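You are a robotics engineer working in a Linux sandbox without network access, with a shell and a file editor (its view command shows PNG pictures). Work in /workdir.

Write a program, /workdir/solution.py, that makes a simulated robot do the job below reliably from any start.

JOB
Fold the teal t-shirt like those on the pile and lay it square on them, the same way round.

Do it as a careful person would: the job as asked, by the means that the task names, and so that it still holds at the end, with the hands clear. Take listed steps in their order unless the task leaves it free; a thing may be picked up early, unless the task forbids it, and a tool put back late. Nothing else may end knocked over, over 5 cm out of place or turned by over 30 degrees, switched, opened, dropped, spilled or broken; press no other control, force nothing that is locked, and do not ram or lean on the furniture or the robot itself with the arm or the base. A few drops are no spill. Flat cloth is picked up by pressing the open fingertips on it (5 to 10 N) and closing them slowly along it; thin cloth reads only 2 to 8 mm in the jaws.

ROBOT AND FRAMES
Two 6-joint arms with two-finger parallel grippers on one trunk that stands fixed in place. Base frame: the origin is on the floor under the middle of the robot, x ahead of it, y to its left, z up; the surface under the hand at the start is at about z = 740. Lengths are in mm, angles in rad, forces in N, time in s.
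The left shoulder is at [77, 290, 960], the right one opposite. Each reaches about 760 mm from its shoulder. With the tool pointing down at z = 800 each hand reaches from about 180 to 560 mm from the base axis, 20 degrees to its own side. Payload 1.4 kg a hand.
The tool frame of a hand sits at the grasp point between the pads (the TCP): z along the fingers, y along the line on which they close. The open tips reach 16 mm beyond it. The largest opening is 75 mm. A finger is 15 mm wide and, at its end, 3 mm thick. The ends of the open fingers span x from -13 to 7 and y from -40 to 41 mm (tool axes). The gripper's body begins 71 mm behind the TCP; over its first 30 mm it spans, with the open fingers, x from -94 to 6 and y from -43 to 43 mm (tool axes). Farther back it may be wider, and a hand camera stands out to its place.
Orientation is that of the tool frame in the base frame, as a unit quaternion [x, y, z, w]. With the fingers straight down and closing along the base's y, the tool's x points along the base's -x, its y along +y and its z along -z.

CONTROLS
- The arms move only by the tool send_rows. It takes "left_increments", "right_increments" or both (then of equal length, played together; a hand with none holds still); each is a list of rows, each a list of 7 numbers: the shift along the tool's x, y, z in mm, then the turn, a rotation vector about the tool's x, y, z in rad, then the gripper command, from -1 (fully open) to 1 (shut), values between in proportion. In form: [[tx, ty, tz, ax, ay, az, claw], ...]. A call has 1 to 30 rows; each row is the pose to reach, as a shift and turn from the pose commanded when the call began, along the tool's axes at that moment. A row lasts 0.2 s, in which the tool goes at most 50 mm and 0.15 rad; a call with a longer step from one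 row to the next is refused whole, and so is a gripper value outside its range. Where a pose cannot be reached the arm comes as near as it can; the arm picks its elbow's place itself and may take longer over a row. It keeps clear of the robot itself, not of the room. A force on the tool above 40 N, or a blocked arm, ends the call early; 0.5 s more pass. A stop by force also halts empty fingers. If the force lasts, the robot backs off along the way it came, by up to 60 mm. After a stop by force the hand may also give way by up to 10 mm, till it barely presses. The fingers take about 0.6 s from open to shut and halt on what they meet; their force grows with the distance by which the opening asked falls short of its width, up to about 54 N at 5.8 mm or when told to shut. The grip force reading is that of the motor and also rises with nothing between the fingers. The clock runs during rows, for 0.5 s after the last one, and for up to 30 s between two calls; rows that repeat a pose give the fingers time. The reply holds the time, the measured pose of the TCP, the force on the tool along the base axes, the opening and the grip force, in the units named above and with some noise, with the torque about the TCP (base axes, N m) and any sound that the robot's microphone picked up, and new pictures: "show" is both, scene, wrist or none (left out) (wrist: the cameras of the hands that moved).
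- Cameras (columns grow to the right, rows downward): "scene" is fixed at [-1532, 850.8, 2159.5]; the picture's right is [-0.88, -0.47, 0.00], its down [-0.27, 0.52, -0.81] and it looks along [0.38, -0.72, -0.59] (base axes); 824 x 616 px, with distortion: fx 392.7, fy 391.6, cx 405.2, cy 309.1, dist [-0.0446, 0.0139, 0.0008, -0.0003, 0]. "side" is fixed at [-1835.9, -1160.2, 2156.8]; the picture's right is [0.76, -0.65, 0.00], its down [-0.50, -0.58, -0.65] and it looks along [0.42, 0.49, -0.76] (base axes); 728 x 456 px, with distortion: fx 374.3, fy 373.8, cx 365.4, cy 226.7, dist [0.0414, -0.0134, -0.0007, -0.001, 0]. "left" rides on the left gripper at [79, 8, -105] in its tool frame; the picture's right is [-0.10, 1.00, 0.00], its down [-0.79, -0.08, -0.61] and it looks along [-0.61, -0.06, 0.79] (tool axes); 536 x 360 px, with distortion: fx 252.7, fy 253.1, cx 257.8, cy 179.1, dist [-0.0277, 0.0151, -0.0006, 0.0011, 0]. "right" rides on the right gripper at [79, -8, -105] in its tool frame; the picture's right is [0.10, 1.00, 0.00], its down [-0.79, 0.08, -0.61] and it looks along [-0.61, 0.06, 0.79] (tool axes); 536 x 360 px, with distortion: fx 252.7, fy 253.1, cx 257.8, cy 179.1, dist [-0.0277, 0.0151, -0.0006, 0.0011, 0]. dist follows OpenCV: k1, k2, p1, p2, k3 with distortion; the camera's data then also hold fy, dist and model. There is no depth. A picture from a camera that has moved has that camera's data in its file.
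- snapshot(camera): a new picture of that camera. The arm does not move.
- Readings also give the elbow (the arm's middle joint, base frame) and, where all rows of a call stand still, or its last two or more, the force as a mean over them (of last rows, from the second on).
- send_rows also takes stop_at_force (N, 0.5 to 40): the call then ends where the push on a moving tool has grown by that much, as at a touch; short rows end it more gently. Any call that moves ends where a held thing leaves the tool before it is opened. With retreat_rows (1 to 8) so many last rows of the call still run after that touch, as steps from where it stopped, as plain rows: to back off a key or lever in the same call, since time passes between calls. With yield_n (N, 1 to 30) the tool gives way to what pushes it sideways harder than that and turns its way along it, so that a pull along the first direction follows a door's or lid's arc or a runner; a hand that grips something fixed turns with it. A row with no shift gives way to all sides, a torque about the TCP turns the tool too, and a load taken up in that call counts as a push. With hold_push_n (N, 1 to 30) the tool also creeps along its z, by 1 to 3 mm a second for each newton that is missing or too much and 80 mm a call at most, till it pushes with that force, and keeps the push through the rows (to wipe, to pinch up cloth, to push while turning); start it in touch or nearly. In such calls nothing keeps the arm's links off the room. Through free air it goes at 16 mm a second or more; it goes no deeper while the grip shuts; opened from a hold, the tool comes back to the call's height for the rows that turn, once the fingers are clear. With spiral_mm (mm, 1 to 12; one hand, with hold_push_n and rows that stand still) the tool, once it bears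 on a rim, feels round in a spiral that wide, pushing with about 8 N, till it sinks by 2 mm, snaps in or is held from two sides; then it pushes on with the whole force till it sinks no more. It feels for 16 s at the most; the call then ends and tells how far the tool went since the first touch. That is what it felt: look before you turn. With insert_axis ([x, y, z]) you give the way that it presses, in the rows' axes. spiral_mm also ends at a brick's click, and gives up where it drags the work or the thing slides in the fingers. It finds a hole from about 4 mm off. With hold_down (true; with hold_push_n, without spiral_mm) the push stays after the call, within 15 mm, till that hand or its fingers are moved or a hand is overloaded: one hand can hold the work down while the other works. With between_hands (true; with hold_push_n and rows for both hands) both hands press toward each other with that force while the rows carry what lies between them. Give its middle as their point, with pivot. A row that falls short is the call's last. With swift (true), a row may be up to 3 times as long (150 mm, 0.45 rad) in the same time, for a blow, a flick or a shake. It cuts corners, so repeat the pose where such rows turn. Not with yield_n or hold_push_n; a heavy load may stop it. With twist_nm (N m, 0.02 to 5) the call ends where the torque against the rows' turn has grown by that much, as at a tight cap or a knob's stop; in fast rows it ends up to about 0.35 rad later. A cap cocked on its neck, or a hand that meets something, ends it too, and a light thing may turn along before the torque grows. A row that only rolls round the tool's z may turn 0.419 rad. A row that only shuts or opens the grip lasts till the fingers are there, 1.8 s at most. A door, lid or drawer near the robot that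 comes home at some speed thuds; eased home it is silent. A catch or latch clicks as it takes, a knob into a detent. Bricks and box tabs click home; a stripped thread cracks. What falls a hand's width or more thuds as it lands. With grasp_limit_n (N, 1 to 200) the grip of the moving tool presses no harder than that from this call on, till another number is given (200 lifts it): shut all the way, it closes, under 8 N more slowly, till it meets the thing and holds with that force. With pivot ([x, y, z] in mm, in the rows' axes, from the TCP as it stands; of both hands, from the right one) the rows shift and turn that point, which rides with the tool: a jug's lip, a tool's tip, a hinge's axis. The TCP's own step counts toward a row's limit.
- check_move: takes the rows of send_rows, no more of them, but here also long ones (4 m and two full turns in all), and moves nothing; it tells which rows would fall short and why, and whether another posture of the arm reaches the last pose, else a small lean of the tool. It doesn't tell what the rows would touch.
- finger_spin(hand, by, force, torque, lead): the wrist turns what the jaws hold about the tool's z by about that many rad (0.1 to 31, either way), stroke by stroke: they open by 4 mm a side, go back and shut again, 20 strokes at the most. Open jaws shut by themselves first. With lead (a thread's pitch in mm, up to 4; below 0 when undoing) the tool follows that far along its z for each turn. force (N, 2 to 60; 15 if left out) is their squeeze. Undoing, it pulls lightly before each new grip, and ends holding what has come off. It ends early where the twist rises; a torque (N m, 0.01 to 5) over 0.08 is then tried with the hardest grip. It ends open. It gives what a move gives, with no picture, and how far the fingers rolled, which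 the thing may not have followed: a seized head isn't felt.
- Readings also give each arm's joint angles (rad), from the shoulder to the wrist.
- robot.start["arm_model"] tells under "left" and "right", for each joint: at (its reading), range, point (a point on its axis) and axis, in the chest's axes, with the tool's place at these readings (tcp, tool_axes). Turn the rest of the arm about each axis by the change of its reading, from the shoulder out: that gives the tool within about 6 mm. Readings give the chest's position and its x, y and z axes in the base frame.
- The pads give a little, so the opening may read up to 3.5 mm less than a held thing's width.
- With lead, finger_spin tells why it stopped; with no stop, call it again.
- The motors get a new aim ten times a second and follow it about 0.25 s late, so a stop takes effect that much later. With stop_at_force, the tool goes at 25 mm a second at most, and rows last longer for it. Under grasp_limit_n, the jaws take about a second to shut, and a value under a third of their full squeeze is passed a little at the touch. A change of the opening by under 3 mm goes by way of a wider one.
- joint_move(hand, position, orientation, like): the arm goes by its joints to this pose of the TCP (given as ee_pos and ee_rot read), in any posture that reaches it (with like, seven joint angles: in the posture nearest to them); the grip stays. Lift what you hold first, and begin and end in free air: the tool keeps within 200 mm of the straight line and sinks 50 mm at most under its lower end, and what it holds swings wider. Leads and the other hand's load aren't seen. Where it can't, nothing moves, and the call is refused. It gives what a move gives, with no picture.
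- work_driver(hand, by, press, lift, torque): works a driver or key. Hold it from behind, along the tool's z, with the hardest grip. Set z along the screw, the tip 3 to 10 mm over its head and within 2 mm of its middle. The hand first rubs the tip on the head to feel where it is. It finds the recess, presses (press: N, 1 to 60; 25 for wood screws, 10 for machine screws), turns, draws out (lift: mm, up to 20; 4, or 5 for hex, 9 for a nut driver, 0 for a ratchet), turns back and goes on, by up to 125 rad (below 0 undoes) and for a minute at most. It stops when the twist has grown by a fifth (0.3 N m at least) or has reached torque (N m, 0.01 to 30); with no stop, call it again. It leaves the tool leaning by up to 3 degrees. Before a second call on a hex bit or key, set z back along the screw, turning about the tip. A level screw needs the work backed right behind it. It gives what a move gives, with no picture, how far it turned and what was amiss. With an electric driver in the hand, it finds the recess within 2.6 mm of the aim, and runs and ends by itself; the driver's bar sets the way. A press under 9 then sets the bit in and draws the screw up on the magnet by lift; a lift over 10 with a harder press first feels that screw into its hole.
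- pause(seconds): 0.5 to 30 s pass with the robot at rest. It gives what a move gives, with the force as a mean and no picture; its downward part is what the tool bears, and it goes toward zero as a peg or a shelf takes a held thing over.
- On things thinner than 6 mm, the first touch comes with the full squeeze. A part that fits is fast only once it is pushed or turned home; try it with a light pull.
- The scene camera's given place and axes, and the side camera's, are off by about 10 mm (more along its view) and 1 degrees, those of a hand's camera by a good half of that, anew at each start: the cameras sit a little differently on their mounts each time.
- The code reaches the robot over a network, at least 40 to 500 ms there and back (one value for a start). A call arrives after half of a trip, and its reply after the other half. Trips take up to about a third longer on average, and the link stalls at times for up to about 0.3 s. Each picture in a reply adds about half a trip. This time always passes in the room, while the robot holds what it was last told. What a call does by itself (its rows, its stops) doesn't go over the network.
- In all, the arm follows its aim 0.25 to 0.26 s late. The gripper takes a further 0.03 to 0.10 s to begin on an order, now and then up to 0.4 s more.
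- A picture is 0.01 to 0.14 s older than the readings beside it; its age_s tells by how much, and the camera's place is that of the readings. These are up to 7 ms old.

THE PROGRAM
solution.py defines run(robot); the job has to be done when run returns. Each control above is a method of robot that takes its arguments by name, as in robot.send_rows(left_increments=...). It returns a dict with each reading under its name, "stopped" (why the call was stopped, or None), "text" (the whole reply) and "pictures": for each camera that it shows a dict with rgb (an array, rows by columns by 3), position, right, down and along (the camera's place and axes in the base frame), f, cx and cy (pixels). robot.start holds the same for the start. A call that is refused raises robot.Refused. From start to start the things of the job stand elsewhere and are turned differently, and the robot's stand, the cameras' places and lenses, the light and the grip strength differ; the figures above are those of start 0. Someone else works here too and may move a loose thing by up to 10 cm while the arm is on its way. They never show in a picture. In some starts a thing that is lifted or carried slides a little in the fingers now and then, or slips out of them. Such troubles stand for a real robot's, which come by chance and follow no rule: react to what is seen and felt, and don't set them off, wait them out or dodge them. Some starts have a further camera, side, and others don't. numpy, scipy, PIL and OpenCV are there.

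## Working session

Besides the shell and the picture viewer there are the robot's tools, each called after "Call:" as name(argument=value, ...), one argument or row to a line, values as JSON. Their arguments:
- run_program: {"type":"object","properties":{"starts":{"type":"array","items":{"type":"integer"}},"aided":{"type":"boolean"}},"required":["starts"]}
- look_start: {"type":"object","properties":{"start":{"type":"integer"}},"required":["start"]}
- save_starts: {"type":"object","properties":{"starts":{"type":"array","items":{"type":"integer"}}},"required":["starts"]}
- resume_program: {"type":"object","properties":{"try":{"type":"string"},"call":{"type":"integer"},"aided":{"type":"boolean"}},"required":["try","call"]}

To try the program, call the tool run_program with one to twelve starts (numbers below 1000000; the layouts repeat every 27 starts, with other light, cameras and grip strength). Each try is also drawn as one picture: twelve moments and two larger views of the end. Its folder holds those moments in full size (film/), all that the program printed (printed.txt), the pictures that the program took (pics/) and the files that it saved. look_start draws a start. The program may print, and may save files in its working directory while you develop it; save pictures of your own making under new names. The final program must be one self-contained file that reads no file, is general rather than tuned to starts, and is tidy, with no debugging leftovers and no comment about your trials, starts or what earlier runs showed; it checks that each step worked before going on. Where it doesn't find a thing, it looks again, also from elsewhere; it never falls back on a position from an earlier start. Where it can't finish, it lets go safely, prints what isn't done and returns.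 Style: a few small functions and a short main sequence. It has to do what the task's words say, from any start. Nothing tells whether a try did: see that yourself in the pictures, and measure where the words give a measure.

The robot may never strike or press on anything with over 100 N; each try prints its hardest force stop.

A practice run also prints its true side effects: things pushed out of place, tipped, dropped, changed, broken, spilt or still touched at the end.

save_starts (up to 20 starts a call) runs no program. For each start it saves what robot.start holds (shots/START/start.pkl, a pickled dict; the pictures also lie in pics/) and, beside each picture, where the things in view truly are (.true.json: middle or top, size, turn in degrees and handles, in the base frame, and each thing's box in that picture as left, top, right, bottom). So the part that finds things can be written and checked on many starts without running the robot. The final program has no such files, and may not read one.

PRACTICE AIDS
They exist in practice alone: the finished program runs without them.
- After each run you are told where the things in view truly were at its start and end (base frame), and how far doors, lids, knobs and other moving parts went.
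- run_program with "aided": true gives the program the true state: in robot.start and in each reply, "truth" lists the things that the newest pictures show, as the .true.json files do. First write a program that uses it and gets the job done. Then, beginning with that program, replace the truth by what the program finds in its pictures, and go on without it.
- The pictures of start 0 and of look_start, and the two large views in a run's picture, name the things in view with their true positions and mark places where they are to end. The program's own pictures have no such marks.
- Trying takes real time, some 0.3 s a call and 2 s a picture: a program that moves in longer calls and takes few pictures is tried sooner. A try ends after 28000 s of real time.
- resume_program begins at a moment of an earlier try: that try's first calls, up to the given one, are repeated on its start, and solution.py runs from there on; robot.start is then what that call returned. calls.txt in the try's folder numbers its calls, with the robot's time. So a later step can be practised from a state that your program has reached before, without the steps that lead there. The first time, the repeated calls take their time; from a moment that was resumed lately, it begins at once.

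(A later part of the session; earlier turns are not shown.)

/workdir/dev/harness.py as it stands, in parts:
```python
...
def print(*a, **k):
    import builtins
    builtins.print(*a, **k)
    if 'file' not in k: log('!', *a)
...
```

View /workdir/dev/s.png

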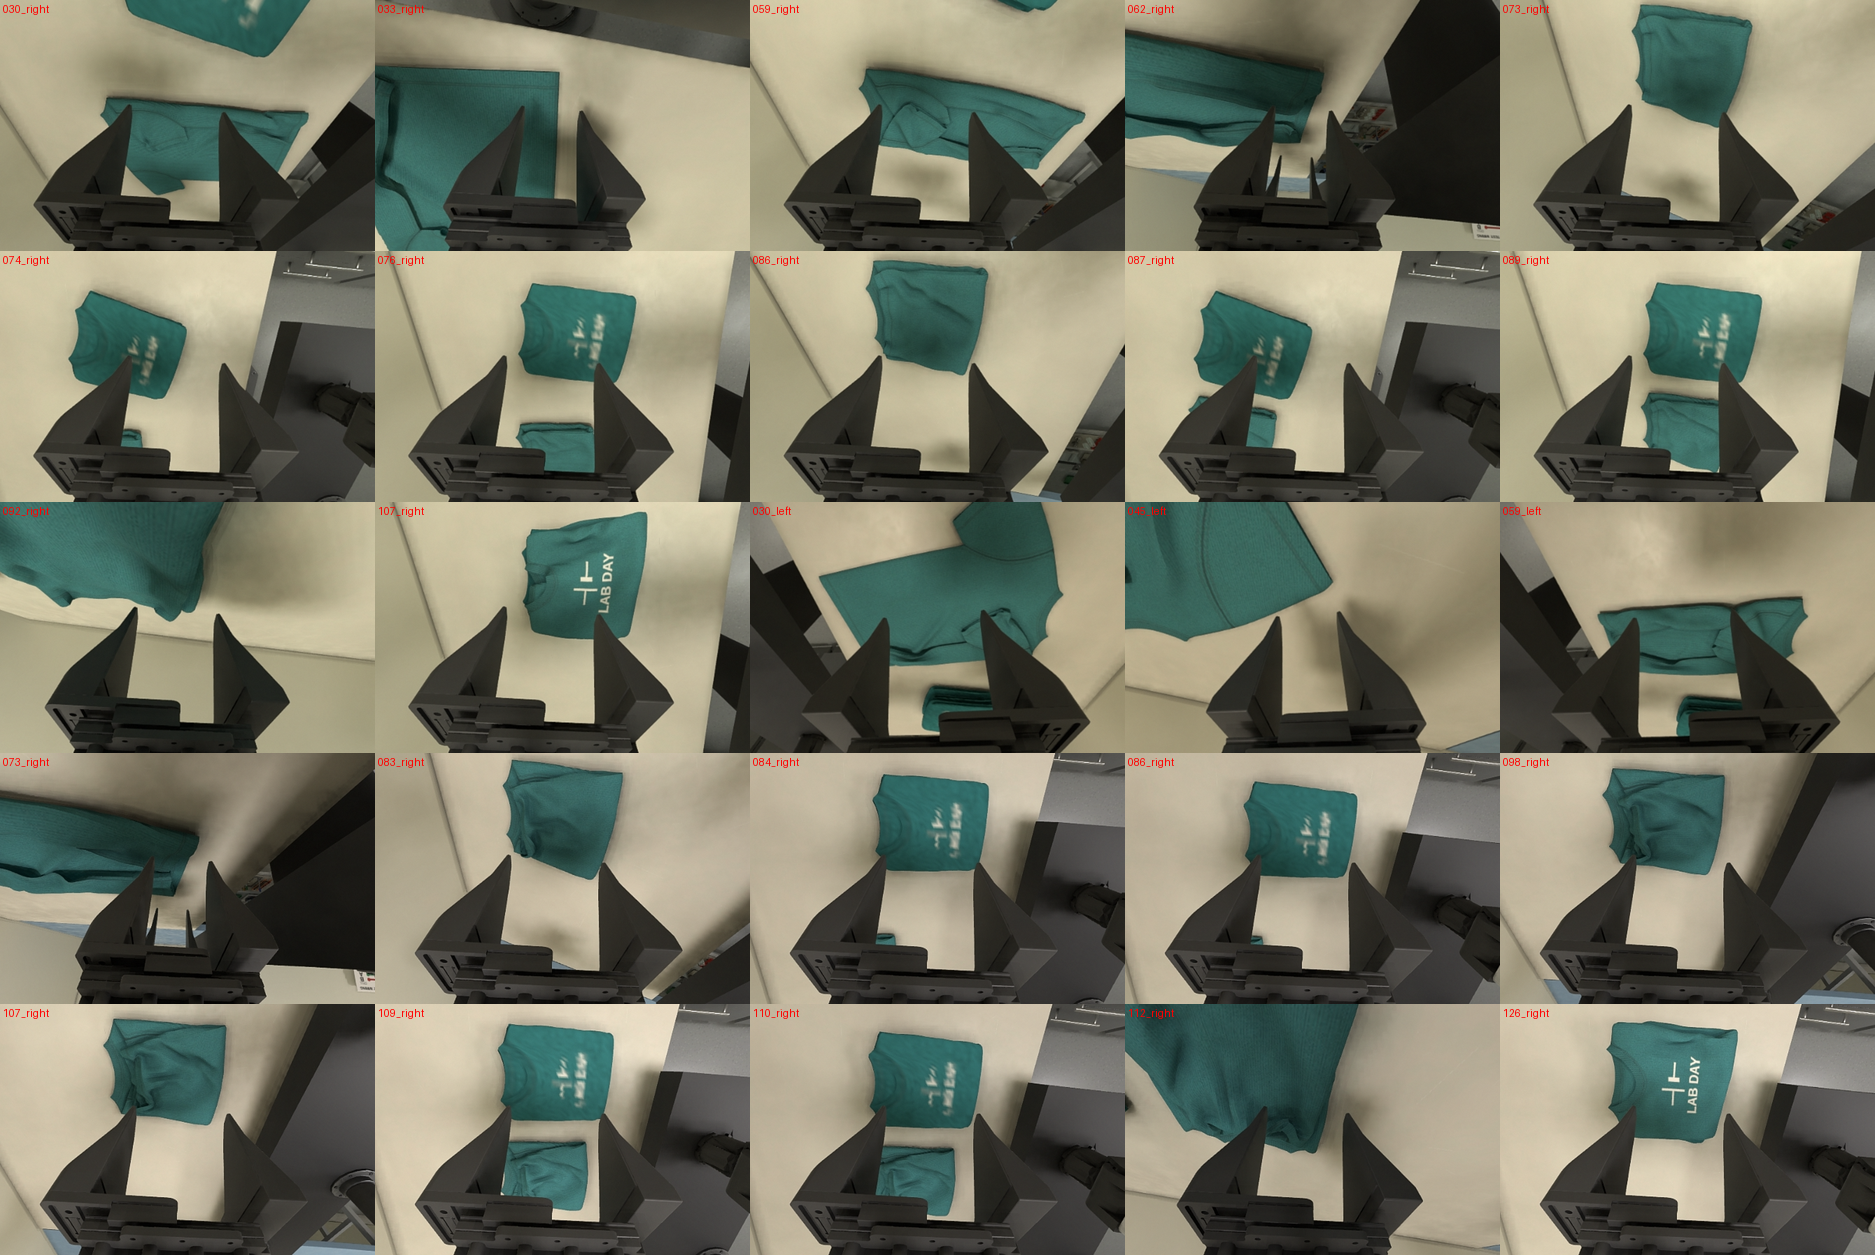

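```bash
cd /workdir; ls runs/037_start1010/film runs/033_start32/pics | tr '\n' ' '; python3 - <<'EOF'
import cv2,numpy as np,glob
T=[]
for r in('033_start32','037_start1010'):
    row=[]
    for f in sorted(glob.glob(f'runs/{r}/film/*.png'))[-3:]:
        im=cv2.imread(f); h,w=im.shape[:2]; c=im[int(.42*h):int(.62*h),int(.2*w):int(.35*w)]; row.append(cv2.resize(c,(600,600),interpolation=cv2.INTER_CUBIC))
    T.append(np.hstack(row))
cv2.imwrite('dev/s.png',np.vstack(T)); print(h,w)
EOF
```

```text
runs/033_start32/pics: 000_left.json 000_left.png 000_right.json 000_right.png 000_scene.json 000_scene.png 000_side.json 000_side.png 001_left.json 001_left.png 001_right.json 001_right.png 002_left.json 002_left.png 002_right.json 002_right.png 004_left.json 004_left.png 004_right.json 004_right.png 015_left.json 015_left.png 015_right.json 015_right.png 018_left.json 018_left.png 027_right.json 027_right.png 042_left.json 042_left.png 042_right.json 042_right.png 045_right.json 045_right.png 054_left.json 054_left.png 069_left.json 069_left.png 069_right.json 069_right.png 072_left.json 072_left.png 072_right.json 072_right.png 082_left.json 082_left.png 082_right.json 082_right.png 083_left.json 083_left.png 083_right.json 083_right.png 085_left.json 085_left.png 085_right.json 085_right.png 096_left.json 096_left.png 096_right.json 096_right.png 097_left.json 097_left.png 097_right.json 097_right.png 098_left.json 098_left.png 098_right.json 098_right.png 101_right.json 101_right.png 113_left.json 113_left.png 113_right.json 113_right.png 118_left.json 118_left.png 118_right.json 118_right.png  runs/037_start1010/film: 00_0s.png 01_25s.png 02_41s.png 03_61s.png 04_84s.png 05_97s.png 06_118s.png 07_136s.png 08_163s.png 09_195s.png 10_221s.png 11_255s.png 400 640
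```

View /workdir/dev/s.png

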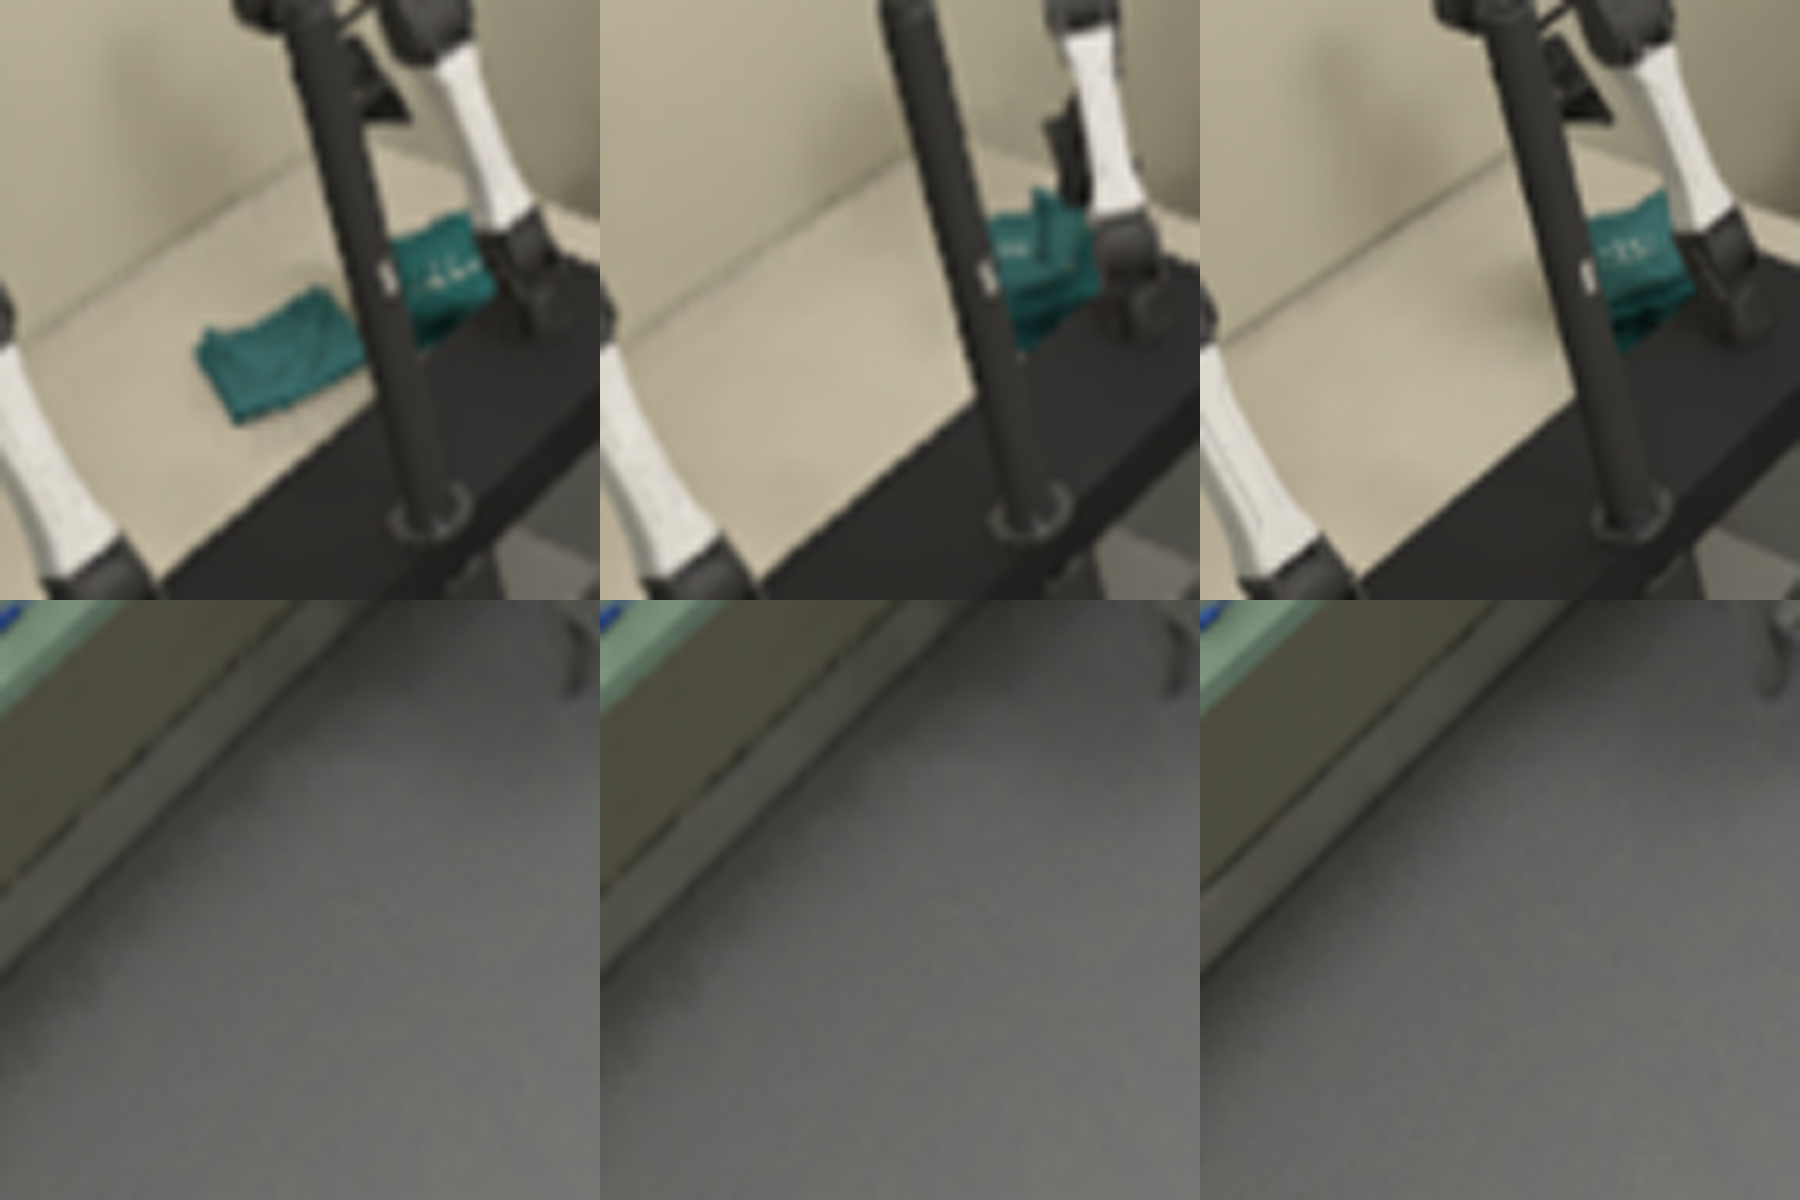

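```bash
cd /workdir && md5sum solution.py dev/final_034.py && wc -l solution.py && cat solution.py | sed -n 1,330p
```

```text
6db828f2c8f05e9e306906f2d9aa76d0  solution.py
6db828f2c8f05e9e306906f2d9aa76d0  dev/final_034.py
857 solution.py
"""Folds the teal t-shirt like those on the pile and lays it square on them."""
from collections import namedtuple
from contextlib import suppress

import cv2
import numpy as np
from scipy.ndimage import gaussian_filter1d, map_coordinates
from scipy.optimize import least_squares
from scipy.spatial.transform import Rotation

TABLE = 740.0       # height of the work top, mm
TIP = 16.0          # the fingertips lie this far beyond the TCP
OPEN = 75.0         # widest opening of the jaws
PILE_TOP = 62.0     # height of the pile above the table
BEAM_X = 165.0      # front of the robot's cross-beam, which is as high as the pile's top
WORK_X = 243.0      # the hem lies this far ahead while the shirt is folded
TABLE_RGB = (206, 196, 167)     # each camera is balanced so that the work top has this colour
UP = np.array([0.0, 0.0, 1.0])

# Half outlines as (along, across) in mm: the flat shirt from its hem, a folded one from its middle.
SHIRT_HALF = [(0, 166.5), (262, 166), (249, 203), (334, 257), (346.5, 252.5), (377.5, 200),
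              (404, 150), (435, 70), (448, 52.5), (437, 30), (432, 0)]
FOLDED_HALF = [(-110, 0), (-109, 70), (-100, 85), (0, 90), (83, 92), (97, 68), (110, 49),
               (100, 28), (96, 0)]

Pose = namedtuple("Pose", "tip axes gap")       # fingertips' middle, tool axes, opening
Camera = namedtuple("Camera", "matrix dist axes place")
View = namedtuple("View", "hand joints picture rgb")


class Trouble(Exception):
    """A step that did not work."""


# ---------------------------------------------------------------- geometry

def turn(vector):
    """Rotation matrix of a rotation vector."""
    return cv2.Rodrigues(np.asarray(vector, float))[0]


def turn_between(a, b):
    """Rotation vector that takes the axes a to the axes b."""
    return Rotation.from_matrix(b @ a.T).as_rotvec()


def heading(degrees):
    return np.array([np.cos(np.radians(degrees)), np.sin(np.radians(degrees)), 0.0])


def pointing(yaw, lean=0.0, toward=None):
    """Tool axes: fingers down and turned by yaw, then with the tips leaning toward a heading."""
    tilt = np.radians(lean) * np.cross(heading(yaw if toward is None else toward), UP)
    return turn(tilt) @ turn(np.radians(yaw) * UP) @ np.diag([-1.0, 1.0, -1.0])


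def tilted(yaw, ahead=0.0, leftward=0.0, roll=0.0):
    """Tool axes with the tips leaning ahead and to the left of a heading, rolled anticlockwise."""
    toward = yaw + np.degrees(np.arctan2(leftward, ahead))
    return pointing(yaw + roll, np.hypot(ahead, leftward), toward)


def raised(pose, by, gap=None):
    return Pose(pose.tip + by * UP, pose.axes, pose.gap if gap is None else gap)


class Frame(namedtuple("Frame", "x y yaw")):
    """Where a thing lies: its origin and the heading of its collar."""

    def at(self, along, across, height=0.0):
        origin = np.array([self.x, self.y, TABLE + height])
        return origin + along * heading(self.yaw) + across * heading(self.yaw + 90)

    def moved(self, along, across):
        return Frame(*self.at(along, across)[:2], self.yaw)

    def toward(self, other, share):
        return Frame(*(np.array(self) + share * (np.array(other) - self)))

    def local(self, points):
        axes = np.array([heading(self.yaw)[:2], heading(self.yaw + 90)[:2]])
        return (np.asarray(points)[..., :2] - [self.x, self.y]) @ axes.T


def joined(left, right):
    """A whole outline from its two halves."""
    right = np.array(right, float)
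    return np.vstack([left, right[right[:, 1] > 0][::-1] * [1, -1]])


class Shirt(namedtuple("Shirt", "frame spread width start beside", defaults=((1, -1), 186.0, 0.0, None))):
    """The shirt on the table: its frame, the sides that are still spread out (1 left, -1 right), its
    width between the side folds, how far along its near end lies, and the pile once it lies beside it."""

    def outline(self):
        folded = [(self.start, self.width / 2), (422, self.width / 2)] + SHIRT_HALF[-4:]
        return joined(*(SHIRT_HALF if side in self.spread else folded for side in (1, -1)))

    @property
    def halved(self):
        return self.start > 120

    @property
    def middle(self):
        return self.frame.moved((self.start + 445) / 2, 0)

    def beyond(self, points):
        return outside(self.frame.local(points), self.outline())


def outside(points, outline):
    """Signed distance of points from an outline, positive outside it."""
    side = np.roll(outline, -1, 0) - outline
    offset = points[:, None] - outline
    share = np.clip((offset * side).sum(2) / (side * side).sum(1), 0, 1)
    distance = np.linalg.norm(offset - share[..., None] * side, axis=2).min(1)
    spans = (offset[..., 1] > 0) != (offset[..., 1] > side[:, 1])
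    left = (side[:, 0] * offset[..., 1] - side[:, 1] * offset[..., 0]) * side[:, 1] > 0
    return np.where((spans & left).sum(1) % 2, -distance, distance)


SHIRT = joined(SHIRT_HALF, SHIRT_HALF)
FOLDED = joined(FOLDED_HALF, FOLDED_HALF)


# ---------------------------------------------------------------- arms

class Hand:
    """One arm: its kinematics, its calibration and the pose that it was last given."""
    JOINTS = [0, 1, 3, 4, 5, 6]
    FRICTION_LAG = np.radians([0.35, 1.2, 1.0, 0.8, 0.7, 0.7])

    def __init__(self, start, side):
        model = start["arm_model"][side]
        chest, origin = np.array(start["chest axes"]).T, np.array(start["chest position"])
        self.side, self.sign = side, 1 if side == "left" else -1
        self.zero, self.range, points, axes = (
            np.array(model[key])[self.JOINTS] for key in ("at", "range", "point", "axis"))
        self.points, self.hinges = points @ chest.T + origin, axes @ chest.T
        self.tcp = chest @ model["tcp"] + origin
        self.tool = Rotation.from_matrix(chest @ np.array(model["tool_axes"]).T).as_matrix()
        self.offset = np.zeros(6)       # true joint angles less the read ones
        self.shift = np.zeros(3)        # true place of the arm less the read one
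        self.mount = np.zeros(6)        # turn and shift of the camera on its mount
        colours = start["pictures"][side]["rgb"].reshape(-1, 3)
        self.balance = TABLE_RGB / np.median(colours[colours[:, 0] >= np.percentile(colours[:, 0], 85)], axis=0)
        self.gap = OPEN
        self.taken_from = None          # where it last pinched an edge, and the way off the cloth
        self.restart(start)

    def restart(self, reply):
        """Takes the measured pose for the commanded one."""
        self.joints, self.lead = self.read_joints(reply), np.zeros(6)
        self.sent = self.forward(self.joints)[:2]

    def read_joints(self, reply):
        return np.array(reply[self.side + "_joint angles"])[self.JOINTS]

    def forward(self, joints):
        """TCP, tool axes, and the joints' points and axes."""
        spin, shift, points, hinges = np.eye(3), np.zeros(3), [], []
        for point, hinge, angle in zip(self.points, self.hinges, joints - self.zero):
            points.append(spin @ point + shift)
            hinges.append(spin @ hinge)
            spin = spin @ turn(hinge * angle)
            shift = points[-1] - spin @ point
        return spin @ self.tcp + shift, spin @ self.tool, np.array(points), np.array(hinges)

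    def truly(self, joints):
        """The same for the real arm that has these readings."""
        tcp, axes, points, hinges = self.forward(joints + self.offset)
        return tcp + self.shift, axes, points + self.shift, hinges

    def pose_at(self, joints):
        tcp, axes = self.truly(joints)[:2]
        return Pose(tcp + TIP * axes[:, 2], axes, self.gap)

    @property
    def pose(self):
        return self.pose_at(self.joints)

    def solve(self, pose, joints=None, margin=0.04):
        """The joint readings that truly give a pose, and by how much they miss it."""
        joints = self.joints if joints is None else joints
        low, high = self.range[:, 0] + margin, self.range[:, 1] - margin
        low[2], high[2] = 0.48, high[2] - 0.1       # the elbow stays well bent
        for _ in range(40):
            tcp, axes, points, hinges = self.truly(joints)
            tip = tcp + TIP * axes[:, 2]
            miss = np.r_[pose.tip - tip, 100 * turn_between(axes, pose.axes)]
            slopes = np.vstack([np.cross(hinges, tip - points).T, 100 * hinges.T])
            for _ in range(2):
                step = np.linalg.solve(slopes.T @ slopes + 30 * np.eye(6), slopes.T @ miss)
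                slopes[:, ((joints <= low) & (step < 0)) | ((joints >= high) & (step > 0))] = 0
            longest = np.abs(step).max()
            joints = np.clip(joints + step * min(1, 0.3 / (longest + 1e-9)), low, high)
            if longest < 5e-4:
                break
        return joints, np.linalg.norm(miss)

    def reaching(self, tip, axes, gap, hinge=None, bent=0.95):
        """A pose at this point that leans about the hinge just enough to keep the elbow bent."""
        tip, leans = np.array(tip, float), np.arange(0, 66, 2)
        if hinge is None:
            hinge = np.cross(tip - self.points[0], UP)
        else:
            leans = sorted([*leans, *-leans[1:]], key=abs)
        for lean in np.radians(leans):
            pose = Pose(tip, turn(lean * hinge / np.linalg.norm(hinge)) @ axes, gap)
            joints, miss = self.solve(pose, self.zero, 0.1)
            if miss < 1 and joints[2] > bent:
                return pose
        raise Trouble(f"the {self.side} hand does not reach {np.round(tip)}")

    def command(self, pose):
        """The pose to send for a true one: calibrated, and led so as to overcome friction."""
        joints = self.solve(pose)[0]
        self.lead = np.clip(self.lead + 4 * (joints - self.joints),
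                            -self.FRICTION_LAG, self.FRICTION_LAG)
        self.joints, self.gap = joints, pose.gap
        return (*self.forward(joints + self.lead)[:2], pose.gap)

    def view(self, reply):
        picture = reply["pictures"][self.side]
        return View(self, self.read_joints(reply), picture, (picture["rgb"] * self.balance).astype(np.float32))

    def camera(self, view):
        """The camera of a view, where it truly was."""
        picture = view.picture
        read_tcp, read_axes = self.forward(view.joints)[:2]
        tcp, axes = self.truly(view.joints)[:2]
        looks = np.array([picture["right"], picture["down"], picture["along"]]).T
        place = read_axes.T @ (picture["position"] - read_tcp) + self.mount[3:]
        matrix = np.array([[picture["f"], 0, picture["cx"]],
                           [0, picture.get("fy", picture["f"]), picture["cy"]], [0, 0, 1]])
        return Camera(matrix, np.array(picture.get("dist", np.zeros(5)), float),
                      axes @ turn(self.mount[:3]) @ read_axes.T @ looks, tcp + axes @ place)


def between(a, b, share):
    return Pose(a[0] + share * (b[0] - a[0]), turn(share * turn_between(a[1], b[1])) @ a[1],
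                a[2] + share * (b[2] - a[2]))


def rows_needed(a, b, step, spin):
    return int(np.ceil(max(np.linalg.norm(b[0] - a[0]) / step,
                           np.linalg.norm(turn_between(a[1], b[1])) / spin, 1e-6)))


class Arms:
    """Moves the two hands together through true poses."""

    def __init__(self, robot):
        self.robot, self.reply = robot, robot.start
        self.left, self.right = Hand(robot.start, "left"), Hand(robot.start, "right")
        self.hands = (self.left, self.right)

    def move(self, routes, step=32.0, rows=1, rest=0, look=False):
        """Leads each hand through its list of poses, `step` mm a row; returns its views if asked."""
        last = {hand: hand.pose for hand in routes}
        sent = {hand: [(*hand.sent, hand.gap)] for hand in routes}
        for goals in zip(*routes.values()):
            goals = dict(zip(routes, goals))
            count = max(rows, *(rows_needed(last[h], goals[h], step, 0.11) for h in routes))
            for k in range(1, count + 1):
                aims = {h: h.command(between(last[h], goals[h], k / count)) for h in routes}
                parts = max(rows_needed(sent[h][-1], aims[h], 48, 0.145) for h in routes)
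                for hand, path in sent.items():
                    path += [between(path[-1], aims[hand], (n + 1) / parts) for n in range(parts)]
            last = goals
        paths = {hand: path[1:] + path[-1:] * rest for hand, path in sent.items()}
        total = len(next(iter(paths.values())))
        for first in range(0, total, 30):
            self.send({hand: path[first:first + 30] for hand, path in paths.items()},
                      "wrist" if look and first + 30 >= total else "none")
        return self.views(routes) if look else None

    def send(self, paths, show):
        rows = {}
        for hand, path in paths.items():
            tcp, axes = hand.sent
            rows[hand.side + "_increments"] = [
                [*(axes.T @ (p - tcp)).tolist(), *(axes.T @ turn_between(axes, r)).tolist(),
                 float(np.clip(1 - 2 * gap / OPEN, -1, 1))] for p, r, gap in path]
            hand.sent = path[-1][:2]
        self.reply = self.robot.send_rows(show=show, **rows)
        if self.reply["stopped"] or "out of reach" in self.reply["text"]:
            for hand in paths:
                hand.restart(self.reply)
            raise Trouble(self.reply["stopped"] or "a hand could not get where it had to")

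    def views(self, hands):
        return [hand.view(self.reply) for hand in hands]

    def settle(self):
        """Ties the robot's own aim to the pose that was last given; in free air only."""
        for hand in self.hands:
            with suppress(self.robot.Refused):
                self.reply = self.robot.joint_move(
                    hand=hand.side, position=hand.sent[0].tolist(),
                    orientation=Rotation.from_matrix(hand.sent[1]).as_quat().tolist())

    def other(self, hand):
        return self.right if hand is self.left else self.left

    def push(self, hand):
        return self.reply[hand.side + "_wrist_force"][2]

    def holds(self, hand):
        return hand.gap == 0 and 0.8 < self.reply[hand.side + "_gripper_width"] < 18


# ---------------------------------------------------------------- seeing

def tealness(rgb):
    smooth = cv2.GaussianBlur(rgb, (0, 0), 0.8)
    return (smooth[..., 1] - smooth[..., 0]) / (smooth[..., 1] + smooth[..., 0] + 10)


def cloth_mask(rgb):
    return cv2.morphologyEx((tealness(rgb) > 0.13).astype(np.uint8), cv2.MORPH_OPEN, np.ones((3, 3)))


def cloth_edges(rgb):
    """For each teal patch, the sub-pixel points where it meets the bright table."""
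    red, steps, patches = rgb[..., 0], np.arange(-5, 5.1, 0.5), []
    for contour in cv2.findContours(cloth_mask(rgb), cv2.RETR_EXTERNAL, cv2.CHAIN_APPROX_NONE)[0]:
        if len(contour) < 60:
            continue
        line = gaussian_filter1d(contour[:, 0].astype(float), 2, axis=0, mode="wrap")
```

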